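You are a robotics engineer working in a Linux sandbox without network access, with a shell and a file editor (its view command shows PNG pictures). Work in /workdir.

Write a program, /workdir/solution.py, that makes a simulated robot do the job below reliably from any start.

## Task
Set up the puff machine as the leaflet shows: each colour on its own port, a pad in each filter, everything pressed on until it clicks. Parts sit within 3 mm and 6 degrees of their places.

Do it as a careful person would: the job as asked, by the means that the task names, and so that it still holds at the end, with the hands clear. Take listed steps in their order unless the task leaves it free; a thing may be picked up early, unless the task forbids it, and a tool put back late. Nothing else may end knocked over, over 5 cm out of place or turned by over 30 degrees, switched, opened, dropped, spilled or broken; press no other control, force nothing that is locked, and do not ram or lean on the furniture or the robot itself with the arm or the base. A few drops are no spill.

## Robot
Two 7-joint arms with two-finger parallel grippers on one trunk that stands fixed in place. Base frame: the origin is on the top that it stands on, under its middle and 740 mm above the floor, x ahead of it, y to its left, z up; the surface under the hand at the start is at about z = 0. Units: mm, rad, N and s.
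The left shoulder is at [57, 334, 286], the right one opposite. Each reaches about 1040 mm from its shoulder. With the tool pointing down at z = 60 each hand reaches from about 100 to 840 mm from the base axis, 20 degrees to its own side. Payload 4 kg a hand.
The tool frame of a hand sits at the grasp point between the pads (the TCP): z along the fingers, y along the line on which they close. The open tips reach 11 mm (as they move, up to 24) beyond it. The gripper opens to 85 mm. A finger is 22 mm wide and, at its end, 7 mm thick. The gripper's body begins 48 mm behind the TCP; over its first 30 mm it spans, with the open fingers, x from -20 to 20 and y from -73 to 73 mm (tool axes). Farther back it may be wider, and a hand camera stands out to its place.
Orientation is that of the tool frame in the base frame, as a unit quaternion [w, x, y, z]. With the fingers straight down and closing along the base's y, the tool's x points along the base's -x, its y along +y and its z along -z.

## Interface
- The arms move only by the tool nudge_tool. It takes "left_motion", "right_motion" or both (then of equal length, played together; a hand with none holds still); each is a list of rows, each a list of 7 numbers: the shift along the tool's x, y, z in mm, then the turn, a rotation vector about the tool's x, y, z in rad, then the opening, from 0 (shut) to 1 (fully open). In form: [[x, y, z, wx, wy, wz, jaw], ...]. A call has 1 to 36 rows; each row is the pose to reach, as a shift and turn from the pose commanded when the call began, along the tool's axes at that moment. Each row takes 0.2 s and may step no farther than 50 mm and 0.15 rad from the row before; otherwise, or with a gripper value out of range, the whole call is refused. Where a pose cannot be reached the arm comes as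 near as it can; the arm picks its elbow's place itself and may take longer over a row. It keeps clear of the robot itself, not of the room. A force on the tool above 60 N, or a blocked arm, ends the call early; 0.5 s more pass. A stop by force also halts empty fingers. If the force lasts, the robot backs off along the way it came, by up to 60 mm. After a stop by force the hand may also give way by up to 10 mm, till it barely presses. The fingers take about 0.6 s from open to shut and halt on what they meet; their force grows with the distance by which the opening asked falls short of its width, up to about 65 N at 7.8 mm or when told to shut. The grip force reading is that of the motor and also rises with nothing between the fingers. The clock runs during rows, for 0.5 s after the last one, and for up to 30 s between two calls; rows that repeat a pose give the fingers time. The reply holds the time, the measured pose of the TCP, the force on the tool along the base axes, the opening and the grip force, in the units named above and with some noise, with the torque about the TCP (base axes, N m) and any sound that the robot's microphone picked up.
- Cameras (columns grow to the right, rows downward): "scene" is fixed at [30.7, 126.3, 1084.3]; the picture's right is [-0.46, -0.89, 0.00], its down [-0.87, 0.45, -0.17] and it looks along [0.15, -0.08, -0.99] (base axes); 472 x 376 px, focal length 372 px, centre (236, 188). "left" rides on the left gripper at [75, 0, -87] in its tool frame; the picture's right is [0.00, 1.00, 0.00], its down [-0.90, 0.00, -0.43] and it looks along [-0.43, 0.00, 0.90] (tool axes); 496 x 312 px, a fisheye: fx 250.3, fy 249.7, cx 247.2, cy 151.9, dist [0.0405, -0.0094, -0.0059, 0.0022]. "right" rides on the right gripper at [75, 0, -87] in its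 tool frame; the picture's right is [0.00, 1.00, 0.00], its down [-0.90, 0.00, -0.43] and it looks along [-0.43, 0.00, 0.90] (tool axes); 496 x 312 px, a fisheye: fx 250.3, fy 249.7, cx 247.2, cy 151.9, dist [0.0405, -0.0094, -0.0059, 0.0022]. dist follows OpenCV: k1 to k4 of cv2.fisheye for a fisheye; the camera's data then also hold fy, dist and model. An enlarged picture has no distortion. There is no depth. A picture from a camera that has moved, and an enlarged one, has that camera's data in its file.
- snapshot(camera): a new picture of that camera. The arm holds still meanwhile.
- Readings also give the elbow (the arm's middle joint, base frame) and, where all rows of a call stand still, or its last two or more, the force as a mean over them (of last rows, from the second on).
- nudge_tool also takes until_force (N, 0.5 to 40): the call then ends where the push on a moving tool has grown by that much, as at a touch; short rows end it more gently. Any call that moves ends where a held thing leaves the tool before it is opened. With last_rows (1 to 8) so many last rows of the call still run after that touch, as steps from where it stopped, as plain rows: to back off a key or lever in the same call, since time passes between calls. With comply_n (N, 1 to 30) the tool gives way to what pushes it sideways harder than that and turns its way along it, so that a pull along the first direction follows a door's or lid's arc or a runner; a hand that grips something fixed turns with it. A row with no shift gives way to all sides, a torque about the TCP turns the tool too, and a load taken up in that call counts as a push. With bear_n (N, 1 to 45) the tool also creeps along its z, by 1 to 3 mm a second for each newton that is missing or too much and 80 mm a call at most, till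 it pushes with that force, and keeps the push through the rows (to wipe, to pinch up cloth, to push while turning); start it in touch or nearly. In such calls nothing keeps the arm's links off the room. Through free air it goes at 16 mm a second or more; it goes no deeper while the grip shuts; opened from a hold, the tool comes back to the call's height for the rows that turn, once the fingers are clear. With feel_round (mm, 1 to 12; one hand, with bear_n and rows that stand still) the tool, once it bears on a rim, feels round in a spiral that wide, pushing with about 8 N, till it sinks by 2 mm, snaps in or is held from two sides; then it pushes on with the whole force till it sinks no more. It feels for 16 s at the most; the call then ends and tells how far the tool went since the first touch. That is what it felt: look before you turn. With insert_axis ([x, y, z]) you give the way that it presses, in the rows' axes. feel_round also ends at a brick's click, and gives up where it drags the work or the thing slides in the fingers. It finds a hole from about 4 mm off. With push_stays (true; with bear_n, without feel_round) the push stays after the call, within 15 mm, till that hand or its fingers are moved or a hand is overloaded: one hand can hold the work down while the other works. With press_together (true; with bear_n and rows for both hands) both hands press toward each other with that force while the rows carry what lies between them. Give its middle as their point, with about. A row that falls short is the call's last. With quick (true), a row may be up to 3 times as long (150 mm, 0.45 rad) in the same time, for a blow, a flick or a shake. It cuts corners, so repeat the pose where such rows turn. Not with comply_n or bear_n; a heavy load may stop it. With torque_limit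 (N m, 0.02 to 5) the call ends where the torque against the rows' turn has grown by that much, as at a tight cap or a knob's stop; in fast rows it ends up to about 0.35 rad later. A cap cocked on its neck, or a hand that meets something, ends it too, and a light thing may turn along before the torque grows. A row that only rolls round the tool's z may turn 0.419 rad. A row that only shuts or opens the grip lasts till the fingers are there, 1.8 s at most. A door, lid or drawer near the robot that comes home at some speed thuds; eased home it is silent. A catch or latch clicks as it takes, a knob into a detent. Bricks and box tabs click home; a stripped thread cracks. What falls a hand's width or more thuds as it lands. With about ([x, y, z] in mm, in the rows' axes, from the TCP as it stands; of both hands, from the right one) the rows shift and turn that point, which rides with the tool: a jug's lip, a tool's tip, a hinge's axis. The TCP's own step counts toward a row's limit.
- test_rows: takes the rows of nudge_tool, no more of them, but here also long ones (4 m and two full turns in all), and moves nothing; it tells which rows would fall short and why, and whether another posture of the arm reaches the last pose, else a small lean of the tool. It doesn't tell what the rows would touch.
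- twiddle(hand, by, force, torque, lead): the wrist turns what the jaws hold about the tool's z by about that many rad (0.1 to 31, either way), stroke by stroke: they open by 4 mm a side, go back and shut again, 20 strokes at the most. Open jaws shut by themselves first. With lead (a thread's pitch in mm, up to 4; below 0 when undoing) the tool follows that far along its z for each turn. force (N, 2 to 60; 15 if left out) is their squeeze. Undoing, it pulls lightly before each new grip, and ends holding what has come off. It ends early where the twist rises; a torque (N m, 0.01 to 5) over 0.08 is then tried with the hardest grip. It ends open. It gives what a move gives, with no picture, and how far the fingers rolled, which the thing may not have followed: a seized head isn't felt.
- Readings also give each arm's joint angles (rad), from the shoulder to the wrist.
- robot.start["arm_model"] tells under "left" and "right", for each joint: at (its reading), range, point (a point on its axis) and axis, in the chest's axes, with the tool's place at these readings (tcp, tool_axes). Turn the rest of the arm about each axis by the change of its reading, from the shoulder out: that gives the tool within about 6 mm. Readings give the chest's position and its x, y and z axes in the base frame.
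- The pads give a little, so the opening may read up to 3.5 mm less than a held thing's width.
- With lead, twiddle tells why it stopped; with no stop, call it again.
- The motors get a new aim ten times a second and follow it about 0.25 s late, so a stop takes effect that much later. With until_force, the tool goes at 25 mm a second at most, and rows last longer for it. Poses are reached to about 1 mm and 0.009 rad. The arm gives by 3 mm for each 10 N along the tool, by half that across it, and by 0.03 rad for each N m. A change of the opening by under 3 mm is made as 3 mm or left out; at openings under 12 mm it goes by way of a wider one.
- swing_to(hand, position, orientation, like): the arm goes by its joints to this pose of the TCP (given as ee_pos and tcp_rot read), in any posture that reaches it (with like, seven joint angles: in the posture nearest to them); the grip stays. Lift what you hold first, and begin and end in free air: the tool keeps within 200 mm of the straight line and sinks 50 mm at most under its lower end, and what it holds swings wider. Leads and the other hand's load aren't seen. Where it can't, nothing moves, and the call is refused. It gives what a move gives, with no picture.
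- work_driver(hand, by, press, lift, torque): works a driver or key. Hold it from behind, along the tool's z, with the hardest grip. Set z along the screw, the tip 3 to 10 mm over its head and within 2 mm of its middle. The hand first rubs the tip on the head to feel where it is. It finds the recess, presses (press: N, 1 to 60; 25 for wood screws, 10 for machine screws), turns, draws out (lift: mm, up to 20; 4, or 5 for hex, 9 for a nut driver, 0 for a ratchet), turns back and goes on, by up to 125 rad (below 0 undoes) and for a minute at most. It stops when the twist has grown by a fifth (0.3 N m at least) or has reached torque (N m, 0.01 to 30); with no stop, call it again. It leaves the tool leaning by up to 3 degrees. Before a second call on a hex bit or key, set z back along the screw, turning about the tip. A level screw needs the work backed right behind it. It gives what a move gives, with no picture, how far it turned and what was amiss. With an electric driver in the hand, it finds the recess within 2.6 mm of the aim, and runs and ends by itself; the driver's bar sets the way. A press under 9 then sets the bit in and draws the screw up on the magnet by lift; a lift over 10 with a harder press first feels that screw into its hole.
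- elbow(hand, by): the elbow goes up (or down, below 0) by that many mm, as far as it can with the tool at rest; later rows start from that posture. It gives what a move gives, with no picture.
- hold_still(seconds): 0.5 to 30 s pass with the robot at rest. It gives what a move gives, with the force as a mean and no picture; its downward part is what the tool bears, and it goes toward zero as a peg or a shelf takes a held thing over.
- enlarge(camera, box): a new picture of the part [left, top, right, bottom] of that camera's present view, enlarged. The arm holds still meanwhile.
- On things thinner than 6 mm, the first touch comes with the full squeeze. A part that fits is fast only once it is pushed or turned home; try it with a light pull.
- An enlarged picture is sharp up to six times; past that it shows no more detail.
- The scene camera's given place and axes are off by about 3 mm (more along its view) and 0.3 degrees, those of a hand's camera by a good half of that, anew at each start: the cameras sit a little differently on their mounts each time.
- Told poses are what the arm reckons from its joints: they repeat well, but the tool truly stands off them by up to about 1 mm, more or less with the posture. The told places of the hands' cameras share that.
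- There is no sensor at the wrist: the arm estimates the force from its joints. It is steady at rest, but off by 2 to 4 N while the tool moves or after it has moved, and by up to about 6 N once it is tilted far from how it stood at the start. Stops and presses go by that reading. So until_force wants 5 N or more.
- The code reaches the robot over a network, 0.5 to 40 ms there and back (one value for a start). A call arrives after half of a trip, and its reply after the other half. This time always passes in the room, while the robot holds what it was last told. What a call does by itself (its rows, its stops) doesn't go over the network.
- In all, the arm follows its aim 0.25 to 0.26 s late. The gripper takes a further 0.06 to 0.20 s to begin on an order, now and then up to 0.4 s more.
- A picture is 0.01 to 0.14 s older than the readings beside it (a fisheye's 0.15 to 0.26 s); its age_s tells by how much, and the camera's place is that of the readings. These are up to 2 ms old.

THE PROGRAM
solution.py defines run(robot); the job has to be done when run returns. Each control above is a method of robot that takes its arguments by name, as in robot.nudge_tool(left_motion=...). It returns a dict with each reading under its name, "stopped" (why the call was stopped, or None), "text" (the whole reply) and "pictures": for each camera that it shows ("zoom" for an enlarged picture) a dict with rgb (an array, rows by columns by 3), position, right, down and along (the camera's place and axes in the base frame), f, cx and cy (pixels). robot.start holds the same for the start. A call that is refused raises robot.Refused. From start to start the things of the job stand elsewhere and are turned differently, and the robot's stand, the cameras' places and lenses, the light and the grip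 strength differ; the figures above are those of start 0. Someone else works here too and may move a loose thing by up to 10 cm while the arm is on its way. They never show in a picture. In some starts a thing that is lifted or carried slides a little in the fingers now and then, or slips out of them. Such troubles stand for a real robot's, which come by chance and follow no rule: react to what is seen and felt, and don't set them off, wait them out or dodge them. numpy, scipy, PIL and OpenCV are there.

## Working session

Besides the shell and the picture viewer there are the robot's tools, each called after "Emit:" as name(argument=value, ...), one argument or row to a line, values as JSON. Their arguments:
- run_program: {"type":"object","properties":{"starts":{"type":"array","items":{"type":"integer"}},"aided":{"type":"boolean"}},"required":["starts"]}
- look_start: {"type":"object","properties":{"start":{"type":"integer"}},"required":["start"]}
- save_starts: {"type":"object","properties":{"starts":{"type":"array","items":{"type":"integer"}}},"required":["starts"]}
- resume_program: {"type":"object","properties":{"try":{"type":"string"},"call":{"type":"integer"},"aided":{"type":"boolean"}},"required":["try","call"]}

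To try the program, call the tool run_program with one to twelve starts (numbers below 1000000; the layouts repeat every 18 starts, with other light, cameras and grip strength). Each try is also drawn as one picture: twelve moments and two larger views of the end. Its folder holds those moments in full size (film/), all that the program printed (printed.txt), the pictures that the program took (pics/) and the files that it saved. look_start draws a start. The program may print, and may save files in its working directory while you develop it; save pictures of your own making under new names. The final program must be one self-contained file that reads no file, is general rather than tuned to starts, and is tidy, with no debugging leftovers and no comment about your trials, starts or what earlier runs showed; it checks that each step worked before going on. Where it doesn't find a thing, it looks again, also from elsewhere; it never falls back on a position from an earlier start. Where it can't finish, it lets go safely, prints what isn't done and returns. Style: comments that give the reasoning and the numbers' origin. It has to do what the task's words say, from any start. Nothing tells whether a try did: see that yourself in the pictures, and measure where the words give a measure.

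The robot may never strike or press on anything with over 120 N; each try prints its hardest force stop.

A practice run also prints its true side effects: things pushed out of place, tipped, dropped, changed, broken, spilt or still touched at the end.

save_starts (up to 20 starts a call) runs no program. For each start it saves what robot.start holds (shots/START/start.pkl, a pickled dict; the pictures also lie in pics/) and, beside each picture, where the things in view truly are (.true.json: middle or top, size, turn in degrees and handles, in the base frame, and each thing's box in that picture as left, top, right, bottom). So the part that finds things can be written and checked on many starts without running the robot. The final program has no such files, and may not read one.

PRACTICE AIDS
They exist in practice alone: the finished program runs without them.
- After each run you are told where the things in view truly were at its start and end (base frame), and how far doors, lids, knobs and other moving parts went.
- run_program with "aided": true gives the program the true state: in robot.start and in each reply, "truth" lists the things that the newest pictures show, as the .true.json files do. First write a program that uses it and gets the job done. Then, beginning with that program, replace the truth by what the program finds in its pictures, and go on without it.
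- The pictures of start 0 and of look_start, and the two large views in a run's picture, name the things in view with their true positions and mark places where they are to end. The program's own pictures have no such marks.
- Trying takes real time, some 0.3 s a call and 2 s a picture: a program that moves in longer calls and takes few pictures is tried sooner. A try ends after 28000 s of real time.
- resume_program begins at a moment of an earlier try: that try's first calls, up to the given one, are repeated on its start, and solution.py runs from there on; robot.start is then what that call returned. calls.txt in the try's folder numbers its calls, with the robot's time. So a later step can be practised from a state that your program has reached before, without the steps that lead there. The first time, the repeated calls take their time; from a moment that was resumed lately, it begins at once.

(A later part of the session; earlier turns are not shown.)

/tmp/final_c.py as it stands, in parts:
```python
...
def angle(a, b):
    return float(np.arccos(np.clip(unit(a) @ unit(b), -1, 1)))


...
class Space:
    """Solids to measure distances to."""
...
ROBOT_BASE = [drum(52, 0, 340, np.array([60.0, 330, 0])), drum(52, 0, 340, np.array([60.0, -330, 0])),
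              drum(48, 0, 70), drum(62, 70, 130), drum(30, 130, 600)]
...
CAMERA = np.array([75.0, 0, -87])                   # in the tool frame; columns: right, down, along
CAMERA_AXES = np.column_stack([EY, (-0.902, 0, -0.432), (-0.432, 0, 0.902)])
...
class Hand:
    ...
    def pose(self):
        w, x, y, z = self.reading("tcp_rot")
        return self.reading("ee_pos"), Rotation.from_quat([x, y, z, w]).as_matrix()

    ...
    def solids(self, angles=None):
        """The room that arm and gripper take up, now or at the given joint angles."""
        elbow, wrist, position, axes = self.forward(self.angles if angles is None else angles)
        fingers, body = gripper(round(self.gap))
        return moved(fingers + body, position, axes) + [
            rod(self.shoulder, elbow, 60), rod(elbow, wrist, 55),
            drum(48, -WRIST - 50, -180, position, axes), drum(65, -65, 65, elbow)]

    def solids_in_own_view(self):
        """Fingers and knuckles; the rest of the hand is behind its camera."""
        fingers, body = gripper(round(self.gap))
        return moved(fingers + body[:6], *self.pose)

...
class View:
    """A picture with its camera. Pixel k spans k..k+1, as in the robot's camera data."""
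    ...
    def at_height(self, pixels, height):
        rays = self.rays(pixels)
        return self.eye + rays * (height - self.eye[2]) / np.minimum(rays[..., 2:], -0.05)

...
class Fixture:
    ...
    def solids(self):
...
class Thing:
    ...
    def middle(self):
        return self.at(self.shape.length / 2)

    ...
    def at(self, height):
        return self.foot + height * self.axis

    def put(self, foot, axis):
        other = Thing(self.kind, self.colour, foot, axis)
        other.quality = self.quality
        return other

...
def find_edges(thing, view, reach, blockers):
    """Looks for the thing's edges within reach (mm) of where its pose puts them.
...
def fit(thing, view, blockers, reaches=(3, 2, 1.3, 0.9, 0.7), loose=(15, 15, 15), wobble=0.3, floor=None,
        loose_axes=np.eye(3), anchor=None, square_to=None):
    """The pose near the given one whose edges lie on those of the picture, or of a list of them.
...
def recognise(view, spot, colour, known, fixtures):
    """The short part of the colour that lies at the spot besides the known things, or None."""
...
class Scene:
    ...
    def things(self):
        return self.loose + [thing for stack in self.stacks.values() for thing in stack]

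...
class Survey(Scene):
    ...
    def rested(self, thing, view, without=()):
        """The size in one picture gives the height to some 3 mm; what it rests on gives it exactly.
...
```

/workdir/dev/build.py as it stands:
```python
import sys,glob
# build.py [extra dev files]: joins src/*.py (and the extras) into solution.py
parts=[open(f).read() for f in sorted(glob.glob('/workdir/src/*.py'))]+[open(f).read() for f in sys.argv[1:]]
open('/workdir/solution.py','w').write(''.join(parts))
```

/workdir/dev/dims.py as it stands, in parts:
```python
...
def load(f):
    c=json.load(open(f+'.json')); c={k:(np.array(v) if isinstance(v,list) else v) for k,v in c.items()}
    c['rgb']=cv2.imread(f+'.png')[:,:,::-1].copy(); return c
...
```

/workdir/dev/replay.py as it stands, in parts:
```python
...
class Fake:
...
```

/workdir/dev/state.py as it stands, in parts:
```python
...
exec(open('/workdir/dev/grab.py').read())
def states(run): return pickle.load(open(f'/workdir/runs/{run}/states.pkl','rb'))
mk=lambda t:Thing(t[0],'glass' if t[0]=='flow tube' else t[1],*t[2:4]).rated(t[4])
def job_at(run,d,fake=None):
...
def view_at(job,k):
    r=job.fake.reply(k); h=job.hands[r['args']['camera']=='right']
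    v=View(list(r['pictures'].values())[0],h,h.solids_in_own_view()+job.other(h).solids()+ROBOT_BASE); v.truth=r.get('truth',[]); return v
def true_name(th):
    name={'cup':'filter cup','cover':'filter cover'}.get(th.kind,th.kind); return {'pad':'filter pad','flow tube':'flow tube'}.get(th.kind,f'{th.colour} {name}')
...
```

View /tmp/a.png

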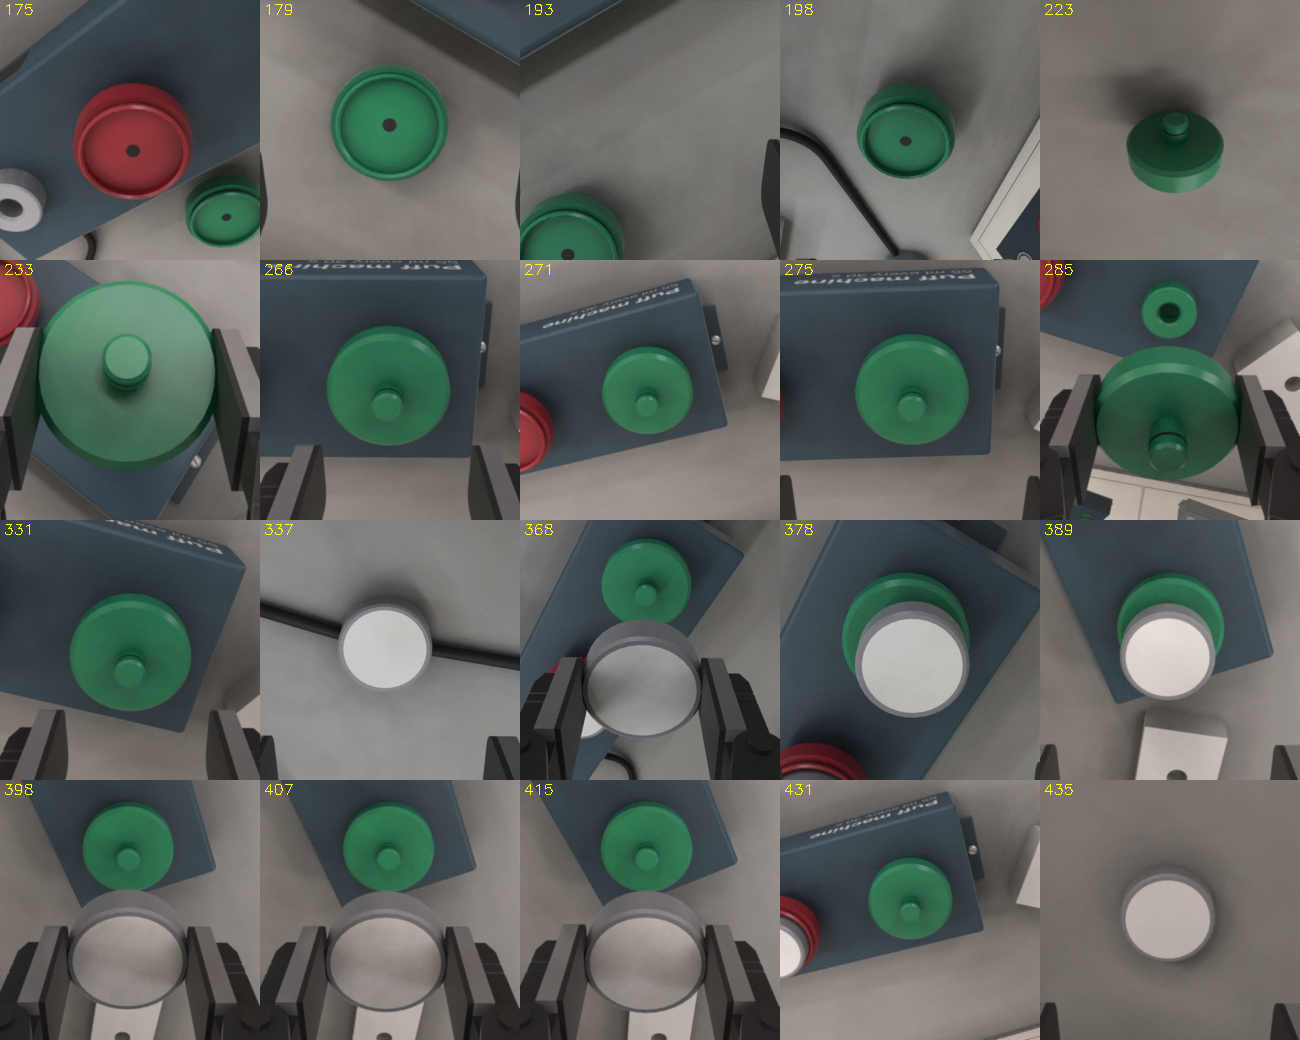

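```bash
cd /workdir; sed -n 140,330p src/g_parts.py
```

```text
    if thing.colour not in PAINTS:
        return float(np.mean(np.maximum(tint(rgb, "red"), tint(rgb, "green")) < 0.15))
    return float(np.mean(tint(rgb, thing.colour) > 0.04))


def fit(thing, view, blockers, reaches=(3, 2, 1.3, 0.9, 0.7), loose=(15, 15, 15), wobble=0.3, floor=None,
        loose_axes=np.eye(3), anchor=None, square_to=None):
    """The pose near the given one whose edges lie on those of the picture, or of a list of them.

    loose (mm, along loose_axes, at the height anchor on its axis) and wobble (rad) tell how well
    the given pose is known; floor is the height that its lowest point rests on, square_to a
    direction that its axis is square to.
    """
    first, anchor = thing, thing.shape.length / 2 if anchor is None else anchor
    views = view if isinstance(view, list) else [view]
    for reach in reaches:
        edges = [find_edges(thing, each, reach, blockers) for each in views]
        points, across, shift, sure, _ = map(np.concatenate, zip(*edges))
        if sure.sum() < 8:
            return first.put(first.foot, first.axis).rated(0.0)
        # The unknowns: a shift of its middle and a turn about two pivots through that.
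        middle, pivots = thing.middle, frame_of(thing.axis)[:, :2]
        rows = np.column_stack([across, np.cross(points - middle, across) @ pivots])
        scaled = loose_axes.T / np.reshape(loose, (3, 1))
        known_rows = np.vstack([scaled @ np.hstack([np.eye(3), np.cross(pivots.T, thing.at(anchor) - middle).T]),
                                np.eye(5)[3:] / wobble])
        known = np.r_[scaled @ (first.at(anchor) - thing.at(anchor)),
                      np.cross(thing.axis, first.axis) @ pivots / wobble]
        if square_to is not None:
            known_rows = np.vstack([known_rows, np.r_[0, 0, 0, np.cross(thing.axis, square_to) @ pivots] / 0.005])
            known = np.r_[known, -thing.axis @ square_to / 0.005]
        if floor is not None:
            rise = [(thing.shape.lowest(turn(0.02 * p) @ thing.axis) - thing.shape.lowest(turn(-0.02 * p) @ thing.axis))
                    / 0.04 - thing.shape.length / 2 * np.cross(p, thing.axis)[2] for p in pivots.T]
            known_rows = np.vstack([known_rows, np.r_[EZ, rise] / 0.1])
            known = np.r_[known, (floor - thing.bottom) / 0.1]
        change = np.zeros(5)
        for spread in (0.8, 0.4, 0.3, 0.25):
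            # Edge points are good to some 0.2 mm, but neighbours err alike: ten count as one.
            weight = sure / (1 + ((shift - rows @ change) / (spread * reach)) ** 2) ** 2 / (10 * 0.2 ** 2)
            change = np.linalg.solve(rows.T @ (weight[:, None] * rows) + known_rows.T @ known_rows,
                                     rows.T @ (weight * shift) + known_rows.T @ known)
        axis = turn(pivots @ change[3:]) @ thing.axis
        thing = thing.put(middle + change[:3] - axis * thing.shape.length / 2, axis)
    # Each picture errs by half a pixel, and its camera's place by some 0.3 mm.
    close = 0.3 * len(views) + 0.5 * np.linalg.norm(thing.middle - views[0].eye) / views[0].f[0]
    matched = sure / (1 + ((shift - rows @ change) / close) ** 4)
    # Edges alone would find a pad in the bore of an empty cup.
    share = min(colour_share(thing, each, blockers) for each in views)
    return thing.rated(matched.sum() / (len(matched) + 6) * min(share / 0.35, 1))


def polish(thing, view, blockers, floor=None):
    """Fits again from other starts: a disc seen nearly along its axis looks much alike in several
    tilts, and a slender part's sides match wherever along them it lies."""
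    for _ in range(3):
        if thing.kind in RODS:
            starts = [thing.put(thing.at(slide), thing.axis) for slide in (0, -4, 4, -8, 8, -12, 12, -16, 16)]
        else:
            sight = unit(view.eye - thing.middle)
            axes = [thing.axis, 2 * (thing.axis @ sight) * sight - thing.axis]
            axes += [turn(0.22 * frame_of(thing.axis) @ level(a)) @ thing.axis for a in np.arange(4) * np.pi / 2]
            starts = [thing.turned(axis) for axis in axes]
        best = max((fit(start.lowered(floor, view), view, blockers, (2, 1.3, 0.9, 0.7), loose=(15, 15, 6), floor=floor)
                    for start in starts), key=lambda each: each.quality)
        if best.quality < thing.quality + 0.015:
            break
        thing = best
    return thing


def floors_under(point, view, things, fixtures):
    """The heights of the table and of the flat tops that a thing seen toward the point may lie on."""
    def over(height):
        return view.at_height(view.project(point), height + 9)

    floors = {0.0} | {fixture.top for fixture in fixtures if fixture.carries(over(fixture.top))}
    for thing in things:
        top = thing.at(thing.shape.length)
        if thing.shape.radius > 15 and thing.tilt < 0.1 and apart(over(top[2]), top) < thing.shape.radius + 4:
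            floors.add(round(top[2]))
    return floors


# The tilts (degrees) in which the short parts can come to rest, alone or leaning on something.
RESTS = {"cup": (0, 17, 35, 90, 163, 180), "cover": (0, 17, 35, 90, 148, 180), "seal": (0, 65, 90, 115, 180),
         "pad": (0, 22, 90)}
RODS = {"e-cigarette": 4.0, "flow tube": 12.0}      # the slender parts, and their feet's height in a block
KINDS = {"red": ("cup", "cover", "seal", "e-cigarette"), "green": ("cup", "cover", "seal", "e-cigarette"),
         "white": ("pad",), "glass": ("flow tube",)}
PAINTS = ("red", "green")


class Patch:
    """A picture round one spot, redrawn square to the line of sight at 1 mm to the pixel."""
    SIZE = 240

    def __init__(self, view, spot):
        self.view, self.spot = view, spot
        self.axes, self.distance = frame_of(unit(spot - view.eye)), np.linalg.norm(spot - view.eye)
        self.points = self.point(np.dstack(np.meshgrid(*[np.arange(self.SIZE) + 0.5] * 2)))
        self.framed = view.frames(self.points)
        self.rgb = view.sample(view.rgb, self.points)

    def point(self, pixels):
        return self.spot + (pixels - self.SIZE / 2) @ self.axes[:, :2].T

    def project(self, points):
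        local = (points - self.view.eye) @ self.axes
        return local[..., :2] / local[..., 2:] * self.distance + self.SIZE / 2

    def silhouette(self, thing, drums=None):
        return paint([self.project(hull) for hull in thing.hulls(drums or thing.shape.painted)], (self.SIZE,) * 2)

    def behind(self, solids):
        """Where the solids hide the spot's height."""
        way = self.points[::2, ::2].reshape(-1, 3) - self.view.eye
        ends = self.view.eye + way * (self.spot[2] - self.view.eye[2]) / np.minimum(way[:, 2:], -1)
        hidden = Space(solids).hides(ends, self.view.eye).reshape(self.SIZE // 2, -1).astype(np.uint8)
        return cv2.dilate(cv2.resize(hidden, (self.SIZE,) * 2), np.ones((5, 5))) > 0

    def shows(self, colour, table):
        """0 to 1: how surely each pixel has the colour. table marks pixels that may be bare table."""
        if colour != "white":
            return np.clip((tint(self.rgb, colour) - 0.05) / 0.07, 0, 1) * self.framed
        grey = self.rgb.min(axis=2)
        bare = grey[table & (grey > 0.8 * self.rgb.max(axis=2))]
        ground = np.percentile(bare, 60) if len(bare) else 255
        return np.clip((grey / (ground + 1) - 1.06) / 0.08, 0, 1) * self.framed


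def guesses(patch, evidence, colour, floors):
    """Slides each short kind's silhouette in each resting pose over the evidence; gives the best few."""
    found, leeway = [], 32
    for kind, floor in itertools.product([kind for kind in KINDS[colour] if kind in RESTS], floors):
        shape = SHAPES[kind]
        centre = (shape.painted[0][1] + shape.painted[-1][2]) / 2
        for tilt in np.radians(RESTS[kind]):
            tried = []
            for heading in np.radians(np.arange(0, 360, 12) if np.sin(tilt) > 0.01 else [0]):
                axis = np.cos(tilt) * EZ + np.sin(tilt) * level(heading)
                height = floor - shape.lowest(axis) + centre * axis[2]
                seen_at = patch.view.at_height(patch.view.project(patch.spot), height)
                mask = patch.silhouette(Thing(kind, colour, seen_at - centre * axis, axis))
                x, y, w, h = cv2.boundingRect(mask)
                if w == 0:
                    continue
                x0, y0 = max(x - leeway, 0), max(y - leeway, 0)
                scores = cv2.matchTemplate(evidence[y0:y + h + leeway, x0:x + w + leeway],
                                           mask[y:y + h, x:x + w].astype(np.float32), cv2.TM_CCORR)
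                _, score, _, (dx, dy) = cv2.minMaxLoc(scores)
                pixel = patch.view.project(patch.point(np.array([x0 + dx - x, y0 + dy - y]) + patch.SIZE / 2))
                tried.append((score, Thing(kind, colour, patch.view.at_height(pixel, height) - centre * axis, axis)))
            tried.sort(key=lambda pair: -pair[0])
            # A silhouette often looks alike from two sides; the edges will tell.
            found += tried[:1] + [pair for pair in tried if angle(pair[1].axis, tried[0][1].axis) > 0.5][:1]
    found.sort(key=lambda pair: -pair[0])
    return [thing for score, thing in found if score > max(0.7 * found[0][0], 40)][:18]


def recognise(view, spot, colour, known, fixtures):
    """The short part of the colour that lies at the spot besides the known things, or None."""
    patch = Patch(view, spot)
    solids = view.robot_solids + [solid for other in known + fixtures for solid in other.solids()]
    pale = view.robot_solids + [solid for other in fixtures if other.kind != "machine" for solid in other.solids()]
    floors = floors_under(spot, view, known, fixtures)
    hidden = patch.behind(solids)
    shown = patch.shows(colour, patch.framed & ~hidden)
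    if colour == "white":
        shown[patch.behind(pale)] = 0
    for thing in known:
        if thing.colour == colour and apart(thing.middle, spot) < 250:
            shown[cv2.dilate(patch.silhouette(thing), np.ones((3, 3))) > 0] = 0
    evidence = np.where(hidden | ~patch.framed, shown, 2.5 * shown - 1.5).astype(np.float32)
    blockers = Space(solids)

    def score(thing):
        return max(evidence[patch.silhouette(thing) > 0].sum(), 0) ** 0.5 * thing.quality * (thing.bottom > -9)

    fitted = [fit(guess, view, blockers, loose=(15, 15, 6)) for guess in guesses(patch, evidence, colour, floors)]
    fitted = sorted((thing for thing in fitted if thing.quality > 0.35), key=score)[-2:]
    best = max((polish(thing, view, blockers) for thing in fitted), key=score, default=None)
    return best if best and best.quality > 0.45 and score(best) > 0 else None


def coloured(view, colour):
    """Which pixels show the colour."""
    if colour == "white":
        window = min(1 + 2 * int(60 * view.f[0] / view.eye[2]), 255)
        return (lightness(view.rgb, window) > 0.11) & (tint(view.rgb, "blue") > -0.3)
    if colour == "glass":
```

```bash
cd /workdir; cat > dev/bare.py <<'E'
# views of a run without a log: bare_view(run,n,hand); the job comes from a logged run of the same layout
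exec(open('/workdir/dev/state.py').read())
import json,glob
def bare_view(run,n,h,gap=66):
    f=glob.glob(f'/workdir/runs/{run}/pics/{n:03d}_*.png')[0]; p=json.load(open(f[:-3]+'json')); p={k:np.array(v) if isinstance(v,list) else v for k,v in p.items()}
    p['rgb']=cv2.imread(f)[...,::-1].copy(); ax=np.column_stack([p[k] for k in('right','down','along')])@CAMERA_AXES.T; ax=Rotation.from_matrix(ax); pos=p['position']-ax.as_matrix()@CAMERA
    x,y,z,w=ax.as_quat(); h.readings[h.side+'_ee_pos']=pos; h.readings[h.side+'_tcp_rot']=[w,x,y,z]; h.readings[h.side+'_finger_gap']=gap
    return View(p,h,h.solids_in_own_view()+ROBOT_BASE)
def say(t): return t and f'{t} {t.middle.round(1)} axis {t.axis.round(2)} tilt {np.degrees(t.tilt):.0f} bottom {t.bottom:.1f} q{t.quality:.2f}'
E
cat > /tmp/c.py <<'E'
exec(open('/workdir/dev/bare.py').read())
run='020_start13'; R='029_start7033'
d=[d for d in states(run) if d['name']=='attempt' and d['args']==['cup','green']][0]; job=job_at(run,d)
job.loose=[t for t in job.loose if str(t)!='green cup']
h=job.hands[0]; h.camera_error=np.zeros(6); h.colour_cast=np.ones(3)
for n,px in ((179,(248,240)),(193,(100,470)),(198,(240,255)),(223,(258,290)),(266,(248,245)),(271,(248,248)),(275,(248,248)),(331,(248,258))):
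    v=bare_view(R,n,h); print(n,'tool',h.pose[0].round(),h.pose[1][:,2].round(2),h.pose[1][:,1].round(2),'eye',v.eye.round())
    spot=v.at_height(np.array(px,float),20 if n<250 else 65); t=recognise(v,spot,'green',job.things(),job.fixtures); print('   ',say(t))
    if t: print('    rested',say(job.rested(t,v)))
E
python /tmp/c.py; sed -n 160,205p runs/029_start7033/calls.txt | awk '{printf "%s:%s:%s ", $1,$2, substr($4,1,3)}'
```

```text
179 tool [ 406. -206.  118.] [-0.22 -0.12 -0.97] [-0.5   0.87  0.01] eye [ 362. -232.  221.]
    green cup [ 409.5 -204.2   15.5] axis [ 0.   -0.01  1.  ] tilt 0 bottom 0.9 q0.86
    rested green cup [ 409.7 -204.2   14.5] axis [-0.  0.  1.] tilt 0 bottom 0.0 q0.84
193 tool [ 406. -204.  117.] [-0.22  0.13 -0.97] [ 0.5   0.87 -0.  ] eye [ 362. -179.  220.]
    green cup [ 444.8 -269.4   15.5] axis [-0.05  0.04 -1.  ] tilt 176 bottom -0.4 q0.84
    rested green cup [ 445.1 -269.8   14.5] axis [-0.  0. -1.] tilt 180 bottom 0.0 q0.79
198 tool [ 450. -266.  114.] [ 0.08 -0.42 -0.9 ] [ 0.96  0.28 -0.04] eye [ 422. -165.  160.]
    green cup [ 444.  -268.4   11.9] axis [-0.01 -0.02  1.  ] tilt 1 bottom -2.7 q0.84
    rested green cup [ 443.4 -265.9   14.8] axis [ 0.01 -0.07  1.  ] tilt 4 bottom -0.0 q0.73
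223 tool [489. 274. 122.] [-0.5   0.   -0.87] [-0. -1.  0.] eye [598. 274. 160.]
    green cup [479.3 271.4  25.9] axis [-1.    0.03  0.  ] tilt 90 bottom 1.0 q0.72
    rested green cup [478.5 271.4  25. ] axis [-1.    0.02 -0.  ] tilt 90 bottom 0.0 q0.70
266 tool [ 311. -120.  142.] [-0. -0. -1.] [-0.  1. -0.] eye [ 236. -119.  229.]
    None
271 tool [ 289. -117.  177.] [ 0.  0. -1.] [0.27 0.96 0.  ] eye [217. -97. 264.]
    None
275 tool [ 309. -125.  158.] [ 0.03  0.   -1.  ] [0.04 1.   0.  ] eye [ 231. -122.  243.]
    None
331 tool [ 312. -120.  142.] [-0. -0. -1.] [-0.26  0.97 -0.  ] eye [ 240. -140.  229.]
    None
160:306.1:swi 161:307.1:hol 162:307.1:enl 163:312.8:nud 164:315.1:nud 165:317.7:nud 166:318.7:hol 167:318.7:enl 168:323.4:nud 169:326.8:nud 170:327.7:nud 171:329.3:nud 172:330.6:nud 173:331.9:nud 174:337.2:nud 175:340.5:swi 176:343.3:nud 177:344.7:swi 178:346.2:nud 179:347.4:nud 180:349.0:nud 181:349.7:nud 182:350.8:nud 183:353.1:nud 184:354.2:nud 185:361.8:nud 186:365.5:nud 187:367.8:swi 188:368.9:hol 189:368.9:enl 190:372.5:nud 191:375.9:nud 192:376.7:nud 193:378.4:nud 194:379.7:nud 195:381.6:nud 196:389.7:nud 197:390.7:hol 198:390.8:enl 199:395.4:nud 200:396.7:nud 201:397.9:nud 202:398.7:nud 203:400.1:nud 204:401.1:nud 205:402.6:nud 
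```

```bash
cd /workdir; cat > dev/flips.py <<'E'
# flips.py k n: for each logged close look at a short part, the right fit against the flipped one
exec(open('/workdir/dev/bare.py').read())
def count(t,v,b): return len(find_edges(t,v,0.7,b)[0])
def flipped(t):
    r,lo,hi=max(t.shape.drums); c=(lo+hi)/2
    return t.put(t.at(2*c),-t.axis)
out=[]
runs=[os.path.basename(d) for d in sorted(glob.glob('/workdir/runs/02[0-8]_*')) if os.path.exists(d+'/states.pkl')][int(sys.argv[1])::int(sys.argv[2])]
for run in runs:
    fake=Fake(run)
    for d in states(run):
        if d['name']!='measure' or d['args'][0][0] not in('cup','cover','seal'): continue
        job=job_at(run,d,fake); v=view_at(job,d['k']-1); th=min(job.loose,key=lambda t:np.linalg.norm(t.foot-d['args'][0][2]))
        b=Space(v.robot_solids+job.solids([th]))
        seen=job.rested(fit(th,v,b,(4,3,2,1.3,.9,.7),loose=(8,8,3)),v,[th])
        if seen.quality<.5: continue
        f=job.rested(fit(flipped(seen),v,b,(4,3,2,1.3,.9,.7),loose=(8,8,3)),v,[th])
        T=[t for t in v.truth if t['name']==true_name(th)]
        out.append((run,d['k'],th.kind,T[0]['tilt'] if T else None,np.degrees(seen.tilt),seen.quality,count(seen,v,b),np.degrees(f.tilt),f.quality,count(f,v,b),np.degrees(angle(seen.axis,v.eye-seen.middle))))
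        pickle.dump(out,open(f'/tmp/flips{sys.argv[1]}.pkl','wb'))
E
sed -i '1a import os' dev/flips.py; python dev/build.py; (timeout 570 python dev/flips.py 0 2 2>&1 | tail -3 & timeout 570 python dev/flips.py 1 2 2>&1 | tail -3; wait)
python - <<'E'
import pickle,numpy as np
R=sum((pickle.load(open(f'/tmp/flips{k}.pkl','rb')) for k in(0,1)),[]); print(len(R))
for kind in('cup','cover','seal'):
    S=[r for r in R if r[2]==kind]; q=np.array([(r[5],r[6],r[8],r[9]) for r in S]); dq=q[:,0]-q[:,2]; ds=q[:,1]*(2*q[:,0]-1)-q[:,3]*(2*q[:,2]-1)
    print(kind,len(S),'dq',np.percentile(dq,[0,2,10,50]).round(2),'ds',np.percentile(ds,[0,2,10,50]).round(),'wrong q',np.percentile(q[:,2],[50,90,100]).round(2))
    for k in np.argsort(dq)[:5]: print('   ',[round(float(x),2) if isinstance(x,float) else x for x in S[k]],round(ds[k]))
E
```

```text
256
cup 78 dq [0.09 0.09 0.11 0.26] ds [ 67.  75.  89. 134.] wrong q [0.58 0.68 0.75]
    ['020_start1', 121, 'cup', 0, 0.0, 0.74, 228, 178.76, 0.65, 137, 29.1] 67
    ['025_start908', 158, 'cup', 0, 0.0, 0.79, 242, 175.55, 0.7, 157, 37.6] 79
    ['025_start12', 124, 'cup', 0, 0.0, 0.76, 229, 179.19, 0.66, 138, 29.26] 73
    ['023_start9', 128, 'cup', 0, 0.0, 0.77, 229, 178.38, 0.67, 137, 29.45] 76
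    ['022_start9', 160, 'cup', 0, 0.0, 0.78, 241, 175.29, 0.68, 163, 38.71] 76
cover 79 dq [-0.1   0.11  0.35  0.51] ds [-54.  35. 132. 188.] wrong q [0.36 0.5  0.75]
    ['021_start9', 246, 'cover', 180, 180.0, 0.66, 177, 0.49, 0.75, 215, 140.29] -54
    ['023_start12', 339, 'cover', 180, 180.0, 0.71, 175, 0.65, 0.7, 217, 140.43] -13
    ['023_start12', 356, 'cover', 90, 89.96, 0.8, 203, 90.03, 0.6, 185, 48.46] 82
    ['021_start0', 476, 'cover', None, 180.0, 0.69, 176, 0.0, 0.48, 214, 141.13] 73
    ['021_start9', 264, 'cover', 90, 90.03, 0.82, 213, 90.01, 0.57, 175, 38.18] 112
seal 99 dq [-0.14  0.08  0.12  0.24] ds [-38.  25.  42.  62.] wrong q [0.6  0.73 0.83]
    ['025_start16', 317, 'seal', 0, 180.0, 0.58, 101, 0.0, 0.73, 122, 138.57] -38
    ['025_start16', 299, 'seal', 90, 90.0, 0.89, 109, 90.0, 0.83, 67, 72.61] 40
    ['022_start16', 337, 'seal', 90, 90.0, 0.9, 109, 90.0, 0.82, 69, 72.77] 42
    ['023_start16', 440, 'seal', 90, 90.0, 0.9, 110, 90.0, 0.81, 69, 72.46] 45
    ['020_start1', 395, 'seal', 90, 90.01, 0.8, 124, 156.8, 0.71, 89, 41.47] 37
```

```bash
cd /workdir; wc -l src/*.py solution.py; cat src/k_job.py
```

```text
    71 src/a_head.py
    91 src/b_shapes.py
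   104 src/c_solids.py
   191 src/d_arm.py
    88 src/e_view.py
   205 src/f_fixtures.py
   442 src/g_parts.py
   242 src/h_scene.py
   327 src/i_survey.py
   261 src/j_grips.py
   461 src/k_job.py
  2483 solution.py
  4966 total


# ---------------------------------------------------------------- taking and leaving parts

TOUCH = 8.0         # N: a touch, clear of the 2 to 4 N by which the force reading is off in motion
FIRMEST = 50.0      # N: over the 45 N that a push fit may take, under the arm's own stop at 60 N


class Handler(Planner):
    """Picks parts up and puts them down."""

    def measure(self, thing, view):
        """Brings the records round a loose part up to date. Returns its own."""
        blockers = Space(view.robot_solids + self.solids([thing]))
        # In or on its socket a part rests on nothing flat, and hardly shows against its own colour.
        on_stack = any(apart(thing.foot, stack[0].foot) < 12 for stack in self.stacks.values())
        if thing.kind in RODS:      # its height and slope are known better than this one picture tells them
            seen = fit(thing, view, blockers, (4, 2.5, 1.5, 1, 0.8), loose=(3, 3, 0.2), wobble=0.015)
        else:
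            seen = fit(thing, view, blockers, (4, 3, 2, 1.3, 0.9, 0.7), loose=(8, 8, 3))
            seen = polish(seen, view, blockers) if on_stack else self.rested(seen, view, [thing])
        self.loose.remove(thing)
        if seen.quality > (0.35 if on_stack else 0.5):
            self.note(seen)
        for colour in KINDS:
            if colour in PAINTS or thing.kind in self.missing(colour):
                self.take_in(view, thing.middle, colour, 70)
        for seen in self.loose:
            if str(seen) == str(thing) and apart(seen.middle, thing.middle) < 35:
                return seen
        self.last_seen[str(thing)] = thing.middle
        raise Trouble(f"the {thing} is no longer where it was")

    def go_over(self, stance, height):
        try:
            self.travel(stance.hand, *stance.raised(height))
        except Trouble:
            self.failed_stances.append(stance)
            raise

    def take(self, thing, stance, port=None):
        """Looks at the part from above its grip, then takes and lifts it. Returns the hand."""
        hand = stance.hand
        for _ in range(3):
            hand.set_opening(stance.opening)
            self.go_over(stance, HOVER)
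            thing = self.measure(thing, self.close_up(hand, thing.ends, 50))
            before, stance = stance, self.plan(thing, port, hands=[hand])
            if stance is None:
                raise Trouble(f"seen from close by, the {thing} has no room for the {hand.side} hand")
            if (np.linalg.norm(stance.position - before.position) < 15
                    and Rotation.from_matrix(before.axes.T @ stance.axes).magnitude() < 0.3):
                break
        else:       # its tilt reads a little differently from each side; any of these grips will do
            self.go_over(stance, HOVER)
        hold = hand.hold = stance.hold
        hand.opening = stance.opening
        hand.go(*stance.raised(HOVER - 5))
        # The second, short move takes out the first one's error.
        if hand.go(*stance.raised(8), until_force=TOUCH + 2) or hand.go(*stance.raised(0), until_force=TOUCH + 2):
            self.failed_stances.append(stance)
            raise Trouble(f"the fingers met something on their way to the {thing}")
        hand.set_opening(hold.opening)
        if not hand.filled:
            gap = hand.gap
            hand.set_opening(stance.opening)
            self.failed_stances.append(stance)
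            raise Trouble(f"the fingers shut to {gap:.1f} mm on the {thing}")
        # The pads centre and square it; for the rest it stays as it lay.
        part = thing.in_tool(*hand.pose)
        part = part.turned(part.axis * (1, 0, 1) + hold.part.axis * (0, 9, 0))
        part.foot[1] -= part.middle[1]
        hand.load = part
        self.loose.remove(thing)
        stopped = hand.shift(25 * EZ, stride=8) or hand.shift((HOVER - 25) * EZ, stride=25)
        if stopped:
            raise Trouble(f"lifting the {thing} was stopped: {stopped}")
        return hand

    def stance_for_load(self, hand, place, without=()):
        hold = dataclasses.replace(hand.hold, part=hand.load)
        return self.stance(self.obstacles(hand, without), hand, hold, place, inertia=0.25)

    @staticmethod
    def measure_load(hand, view, doubted):
        """Where the held part sits in the fingers; it may have slid, or turned about their closing line.

        The fingers hide much of it, and squash a seal out of shape. So, unless its place is doubted
        already, a large slide is only believed on clear evidence.
        """
        position, axes = hand.pose
        held, blockers = hand.load.carried(position, axes), Space(view.robot_solids)
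        anchor = float(np.clip((position + (tip_reach(hand.gap) - 10) * axes[:, 2] - held.foot) @ held.axis,
                               *GRIPS[held.kind].wall))
        between_pads = {"anchor": anchor, "square_to": axes[:, 1],
                        "loose_axes": np.column_stack([np.cross(axes[:, 1], held.axis), axes[:, 1], held.axis])}

        def match(thing):
            """Its sides along the pads look the same however it slid, so only the other edges count."""
            _, across, shift, sure, _ = find_edges(thing, view, 0.8, blockers)
            weight = 1 - (across @ axes[:, 1]) ** 2
            return (weight * sure * (np.abs(shift) < 0.45)).sum() / (weight.sum() + 4)

        best = fit(held, view, blockers, (2, 1.3, 0.9, 0.7), loose=(1, 1, 1.5), wobble=0.03, **between_pads)
        if match(best) < (0.75 if doubted else 0.5 * (held.kind != "seal")):
            starts = [held.put(held.at(anchor) - slide * EZ - anchor * axis, axis) for slide in (0, 4, 8, 12, -4)
                      for axis in turn(np.outer((0, 0.07, -0.07, 0.2, -0.2, 0.4, -0.4), axes[:, 1])) @ held.axis]
            other = max((fit(start, view, blockers, loose=(2, 1, 4), wobble=0.1, **between_pads)
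                         for start in starts), key=match)
            if match(other) > (match(best) + 0.1 if doubted else 0.75):
                best = other
        if best.quality > 0.3:
            hand.load = best.in_tool(position, axes)
        elif doubted or not hand.filled:
            raise Trouble(f"the {hand.load} does not show in the fingers")

    @staticmethod
    def ease_off(hand, rest):
        """Takes a push off; the arm gives 0.35 mm a newton. rest is the unloaded force reading."""
        push = (hand.reading("force") - rest)[2]
        if push > 4:
            hand.shift(0.35 * (push - 2) * EZ)

    def let_go(self, hand, rest, opening):
        """Opens and withdraws; returns the part where it was left."""
        self.ease_off(hand, rest)       # or the hand would spring on
        part = hand.load.carried(*hand.pose)
        hand.set_opening(opening)
        hand.load = None
        hand.shift(HOVER * EZ, stride=20)
        return part

    def set_down(self, hand):
        """Puts the held part on a bare spot, if it can so that it may be fitted from there."""
        part, options = hand.load, []
        port = next((port for kind, port in self.undone() if str(self.seat(kind, port)) == str(part)), None)
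        for penalty, place in self.parking_places(part, 3, 8):
            stance = self.stance_for_load(hand, place)
            if stance:
                options.append((stance.cost + penalty, stance, place))
        if not options:
            raise Trouble(f"there is nowhere to put the {part} down")
        options.sort(key=lambda option: option[0])

        def cost_with_fitting(option):
            taking = port and self.plan(option[2], port)
            return option[0] + (taking.cost if taking else 50)

        stance = min(options[:12], key=cost_with_fitting)[1]
        self.go_over(stance, HOVER)
        hand.follow([stance.raised(25)], stride=25)
        rest = hand.reading("force")
        hand.go(*stance.raised(-1.5), until_force=TOUCH)
        part = self.let_go(hand, rest, stance.opening)
        if part.kind in RODS:       # it falls flat about its foot
            part = part.put(np.r_[part.foot[:2], part.shape.radius], part.axis * (1, 1, 0))
        self.note(part)

    def make_room(self, thing, port):
        """Moves the part itself, or a loose neighbour that is in the way, to a bare spot; else pushes it."""
        options = []
        for other in self.loose:
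            stance = self.plan(other) if apart(other.middle, thing.middle) < 110 else None
            if stance and other is thing:
                options.append((stance.cost, other, stance))
            elif stance:
                # A neighbour may be only one of several in the way; a tall one is best left in its block.
                then = self.plan(thing, port, [other]) or self.plan(thing, None, [other])
                options.append((stance.cost + (then.cost if then else 40) + 15 * self.in_block(other), other, stance))
        cost, other, stance = min(options, key=lambda option: option[0], default=(np.inf, None, None))
        push = self.plan_push(thing) if cost > 25 else None
        if push:
            self.push(thing, *push)
        elif stance:
            self.set_down(self.take(other, stance))
        else:
            self.measure(thing, self.close_up(self.approach(thing.middle, 230), thing.ends, 50))
            raise Trouble(f"no hand has room to take the {thing}")

    def push(self, thing, stance, way):
        """Pushes a part away from the wall that keeps the fingers off it, and looks where it got to."""
        hand = stance.hand
        hand.set_opening(FULL_GAP / 2)
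        self.go_over(stance, HOVER)
        seen = self.measure(thing, self.close_up(hand, thing.ends, 50))
        if apart(seen.middle, thing.middle) > 4:
            raise Trouble(f"the {thing} lies elsewhere than it seemed to")
        hand.set_opening(0)
        down = not any(hand.go(*stance.raised(height), until_force=TOUCH) for height in (8, 0))
        if not down or hand.shift(way, until_force=TOUCH):      # it met what isn't mapped, such as the cord
            position, axes = hand.pose
            self.failed_pushes.append(position + tip_reach(0) * axes[:, 2])
        gone = (hand.pose[0] - stance.position) * (1, 1, 0)
        hand.shift(-4 * down * unit(way))
        hand.shift(stance.raised(HOVER)[0] - stance.position, stride=20)
        self.loose.remove(seen)
        self.search(thing.kind, thing.colour, thing.middle + gone)

    def recover(self):
        """After trouble: the hands go up out of the way and are emptied."""
        for hand in self.hands:
            if hand.load and not hand.filled:
                self.last_seen[str(hand.load)] = hand.load.carried(*hand.pose).middle
                hand.load = None
            if hand.pose[0][2] < 150:
                hand.shift(60 * EZ, stride=15)
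            if hand.load:
                self.set_down(hand)


# ---------------------------------------------------------------- fitting parts

class Job(Handler):
    """Fits the parts one by one."""

    def aim(self, hand, port, doubted):
        """Brings the held part over its socket and measures both in one picture, so that the
        camera's and the arm's errors drop out. Returns the stance that seats it."""
        kind, stack = hand.load.kind, self.stacks[port]
        seat, sockets = self.seat(kind, port), [thing for thing in stack if thing.kind != "pad"]
        # A seal hardly shows against its cover, so the cover is placed first.
        sockets = sockets[-2:] if kind == "e-cigarette" else sockets[-1:]
        height = HOVER if seat.shape.radius > 15 else GRIPS[kind].entry + 28
        stance = self.stance_for_load(hand, seat, stack)
        for _ in range(3):
            if stance is None:
                break
            self.go_over(stance, height)
            shown = [hand.load.carried(*hand.pose), *sockets]
            view = self.close_up(hand, np.vstack([np.vstack(thing.hulls(thing.shape.drums)) for thing in shown]), 8)
            self.measure_load(hand, view, doubted)
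            position, axes = hand.pose
            held, offset = hand.load.carried(position, axes), np.zeros(3)
            for socket in sockets:
                blockers = Space(view.robot_solids + self.solids([socket]) + held.solids())
                seen = fit(socket.put(socket.foot + offset, EZ), view, blockers, loose=(1, 1, 0.6), wobble=0.01)
                if seen.quality > 0.35:
                    offset = (seen.at(seen.shape.length) - socket.foot) * (1, 1, 0)
            seat.foot[:2] = stack[0].foot[:2] + offset[:2]
            if kind == "cover" and colour_share(stack[-1], view, Space(view.robot_solids + held.solids())) < 0.4:
                self.last_seen["pad"] = stack.pop().middle
                raise Trouble(f"the pad is no longer in the {port} cup")
            axes = shortest_turn(held.axis, EZ) @ axes
            stance = dataclasses.replace(stance, position=seat.foot - axes @ hand.load.foot, axes=axes)
            angles, cost = hand.joints(stance.position, axes)
            if cost + self.crowding(self.obstacles(hand, stack), hand, angles, hand.gap) == np.inf:
                stance = self.stance_for_load(hand, seat, stack)
            elif held.tilt < 0.07 and apart(held.foot, seat.foot) < 6:
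                return stance
        raise Trouble(f"the {hand.load} can't be fitted as it sits in the fingers")

    @staticmethod
    def press(hand, rest, deepest, steer, firmest=FIRMEST):
        """Pushes down in small steps till it has snapped and bears on the socket's bottom.

        Under load the arm wanders outward by 0.1 mm a newton. A socket that holds the hand is
        yielded to; a part that would cock instead needs the hand steered back onto its line.
        """
        line = hand.pose[0]
        while hand.pose[0][2] > deepest:
            force = hand.reading("force") - rest
            # The arm gives 0.15 mm a newton across the tool; two thirds of that per step don't overshoot.
            aside = 0.1 * np.sign(force) * np.maximum(np.abs(force) - 2.5, 0) + steer * (line - hand.pose[0])
            step = np.clip(aside, -1.2, 1.2) * (1, 1, 0) - 2 * EZ
            # The click comes up to 2 mm short of the bottom, and the rest of the way still drags.
            if force[2] > (1.5 * TOUCH if hand.snapped else firmest) or hand.shift(step):
                break

    def insert(self, hand, port):
        """Sets the held part into its socket and, if the grip allows, presses it home."""
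        kind = hand.load.kind
        entry = GRIPS[kind].entry
        for attempt in range(3):
            stance = self.aim(hand, port, doubted=attempt > 0)
            home = stance.position[2]
            hand.follow([stance.raised(entry + 25)], stride=25)
            if hand.go(*stance.raised(entry + 5), until_force=TOUCH + 2):
                self.suspects.add(port)
                raise Trouble(f"the {hand.load} met something over its socket")
            rest, hand.snapped = hand.reading("force"), False
            hand.go(*stance.raised(-1.5), until_force=TOUCH)
            # The chamfers take up the first 2 mm. A light push lets them centre the part; feeling
            # round drags the stack askew, so it is kept for a part that truly stands on the rim.
            touch, rim = hand.pose[0][2], home + entry - 2.2
            if touch > rim and kind != "pad":
                self.press(hand, rest, min(rim, touch - 1.5), steer=0, firmest=1.5 * TOUCH)
            if hand.pose[0][2] > max(rim, touch - 1.5) and (attempt > 0 or kind == "pad"):
                hand.follow([hand.pose], bear_n=TOUCH + 2, feel_round=4, insert_axis=(-EZ @ hand.pose[1]).tolist())
            inside = hand.snapped or hand.pose[0][2] <= max(rim, touch - 1.5)
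            # A pad only lies in its cup, and a seal would turn in its slanted grip.
            if inside and kind not in ("pad", "seal"):
                self.press(hand, rest, home - 4, steer=0.8 * (kind in RODS))
            if hand.snapped and kind in RODS:
                # Each joint has some 3 degrees of play, so the stack is set upright by its top.
                self.ease_off(hand, rest)
                askew = hand.load.carried(*hand.pose).middle - self.stacks[port][0].foot - hand.bias
                hand.shift(np.clip(-askew, -4, 4) * (1, 1, 0), stride=1.5)
            # A loose e-cigarette wouldn't stand.
            if hand.snapped or (inside and kind != "e-cigarette"):
                self.let_go(hand, rest, stance.opening)
                return
            hand.shift(30 * EZ, stride=10)
        self.suspects.add(port)
        raise Trouble(f"the {hand.load} does not go into its socket")

    def press_on_top(self, kind, port):
        """Presses a part that stands in its socket home with the flat of the shut fingertips."""
        seat, entry = self.seat(kind, port), GRIPS[kind].entry
        top = seat.shape.outline[-1, 1] if kind == "cup" else seat.shape.length
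        hold = Hold(seat.put((tip_reach(0) + top) * EZ, -EZ), 0, 0, 0)
        stances = [self.stance(self.obstacles(hand, self.stacks[port]), hand, hold, seat, inertia=0.25)
                   for hand in self.hands]
        stance = min(filter(None, stances), key=lambda stance: stance.cost, default=None)
        if stance is None:
            raise Trouble(f"no hand gets straight over the {seat}")
        hand = stance.hand
        hand.set_opening(0)
        self.stacks[port].append(seat.put(seat.foot + entry * EZ, EZ))
        try:
            self.travel(hand, *stance.raised(entry + 30))
        finally:
            self.stacks[port].pop()
        hand.go(*stance.raised(entry + 5))
        rest, hand.snapped = hand.reading("force"), False
        hand.go(*stance.raised(-1.5), until_force=TOUCH)
        self.press(hand, rest, stance.position[2] - 4, steer=1.0)
        hand.shift((0.35 * FIRMEST + 50) * EZ, stride=15)
        hand.set_opening(FULL_GAP / 2)
        return hand

    def inspect(self, hand, kind, port):
        """Looks whether the part sits at its place; if not, it counts as loose again."""
        seat = self.seat(kind, port)
        view = self.close_up(hand, np.vstack(seat.hulls(seat.shape.drums)), 25)
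        blockers = Space(view.robot_solids + self.solids())
        seen = fit(seat, view, blockers, loose=(3, 3, 3), wobble=0.1)
        if hand.snapped and seen.quality > 0.2:     # the click tells its place better than a picture
            return
        seen = polish(seen, view, blockers)
        # Tighter than the task's 3 mm and 6 degrees by what the picture may be off.
        if seen.quality > 0.35 and np.linalg.norm(seen.foot - seat.foot) < 2.7 and seen.tilt < 0.08:
            return
        if seen.quality > 0.35:
            self.note(seen)
        self.last_seen[str(seat)] = seat.middle
        self.suspects.add(port)
        raise Trouble(f"the {seat} does not sit at its place")

    def attempt(self, kind, port):
        """One go at a step: fits the part, or makes room for taking it."""
        seat = self.seat(kind, port)
        if port in self.suspects:
            self.suspects.remove(port)
            self.look_at_stack(port)
            return
        for thing in self.loose:
            if str(thing) != str(seat) and Space(seat.solids()).distance(skin(thing.solids(), 5), 5).min() < 2:
                self.make_room(thing, None)
                return
        if not any(str(thing) == str(seat) for thing in self.loose):
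            self.search(kind, seat.colour, self.last_seen.pop(str(seat), None))
        plans = [(thing, self.plan(thing, port)) for thing in self.loose if str(thing) == str(seat)]
        if not plans:
            raise Lost(f"the {seat} is not to be seen")
        thing, stance = min(plans, key=lambda pair: pair[1].cost if pair[1] else np.inf)
        if stance is None:
            self.make_room(thing, port)
            return
        hand = self.take(thing, stance, port)
        self.insert(hand, port)
        if kind != "pad" and not hand.snapped:
            hand = self.press_on_top(kind, port)
        self.inspect(hand, kind, port)
        self.stacks[port].append(seat)

    def awkward(self, step):
        """The loose parts that will be hard to fit from where they lie, with what that would cost:
        the one for this step, and those near the ports once the stacks have grown."""
        found, stacks = [], self.stacks
        self.stacks = {port: list(stack) for port, stack in stacks.items()}
        for kind, port in [step] + [later for later in self.undone() if later != step]:
            seat = self.seat(kind, port)
            for thing in self.loose:
                if str(thing) == str(seat) and ((kind, port) == step or any(
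                        len(self.stacks[each]) > len(stack) and apart(stack[0].foot, thing.middle) < 170
                        for each, stack in stacks.items())):
                    stance = self.plan(thing, port, () if (kind, port) == step else self.loose)
                    found.append((thing, stance.cost if stance else np.inf))
            self.stacks[port].append(seat)
        self.stacks = stacks
        return [(thing, cost) for thing, cost in found if cost > 11 and not self.in_block(thing)]

    def clear_away(self, step, moved):
        """Moves such a part to a bare spot if that is easier, twice at most. Tells whether it did."""
        for thing, cost_later in self.awkward(step):
            stance = self.plan(thing) if moved.count(str(thing)) < 2 else None
            if stance and stance.cost < cost_later - 4:
                moved.append(str(thing))
                self.set_down(self.take(thing, stance))
                return True
        return False

    def assemble(self):
        """Goes through the steps in their order; a port is left as it is once a step on it won't work."""
        patience, troubled, moved = dict.fromkeys(STEPS, 14), False, []
        while True:
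            given_up = {port for kind, port in self.undone() if patience[kind, port] <= 0}
            steps = [(kind, port) for kind, port in self.undone() if port not in given_up]
            if not steps:
                return
            patience[steps[0]] -= 1
            try:
                if troubled:
                    self.recover()
                troubled = False
                if not self.clear_away(steps[0], moved):
                    self.attempt(*steps[0])
            except FAULTS as trouble:
                print(f"Trying again: {trouble}.")
                patience[steps[0]] -= 4 * isinstance(trouble, Lost)
                troubled = True

    def review(self):
        """A last look from well above, where the hand is also clear: are the stacks still straight?"""
        tops = [stack[-1] for stack in self.stacks.values()]
        ends = np.vstack([top.ends for top in tops])
        # From the machine's side, so that the stacks don't hide each other.
        along_row = ends.mean(axis=0) + 300 * EZ + np.outer((-140, 140), self.fixtures[0].axes[:, 0])
        view = self.close_up(self.approach(ends.mean(axis=0), 400, along_row), ends, 30)
        for top in tops:
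            seen = fit(top, view, Space(view.robot_solids + self.solids([top])), loose=(3, 3, 0.5), wobble=0.1)
            if seen.quality < 0.3 or seen.tilt > np.radians(6):
                print(f"Not sure that the {top} still sits straight.")

    def finish(self):
        """Leaves the hands empty and clear, and tells what isn't done."""
        for action in [self.recover] + [self.review] * bool(self.stacks):
            try:
                action()
            except FAULTS as trouble:
                print(f"At the end {trouble}.")
        for hand in self.hands:
            if hand.load:       # no bare spot could be got to, so it is lowered where it is
                rest = hand.reading("force")
                hand.shift(-hand.pose[0][2] * EZ, until_force=TOUCH)
                self.let_go(hand, rest, hand.gap + 12)
        for kind, port in self.undone():
            print(f"Not done: the {kind} over the {port} port.")


def run(robot):
    job = Job(robot)
    for _ in range(3):
        try:
            job.survey()
        except FAULTS as trouble:
            print(f"Looking round again: {trouble}.")
        else:
            job.assemble()
            break
    job.finish()
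```

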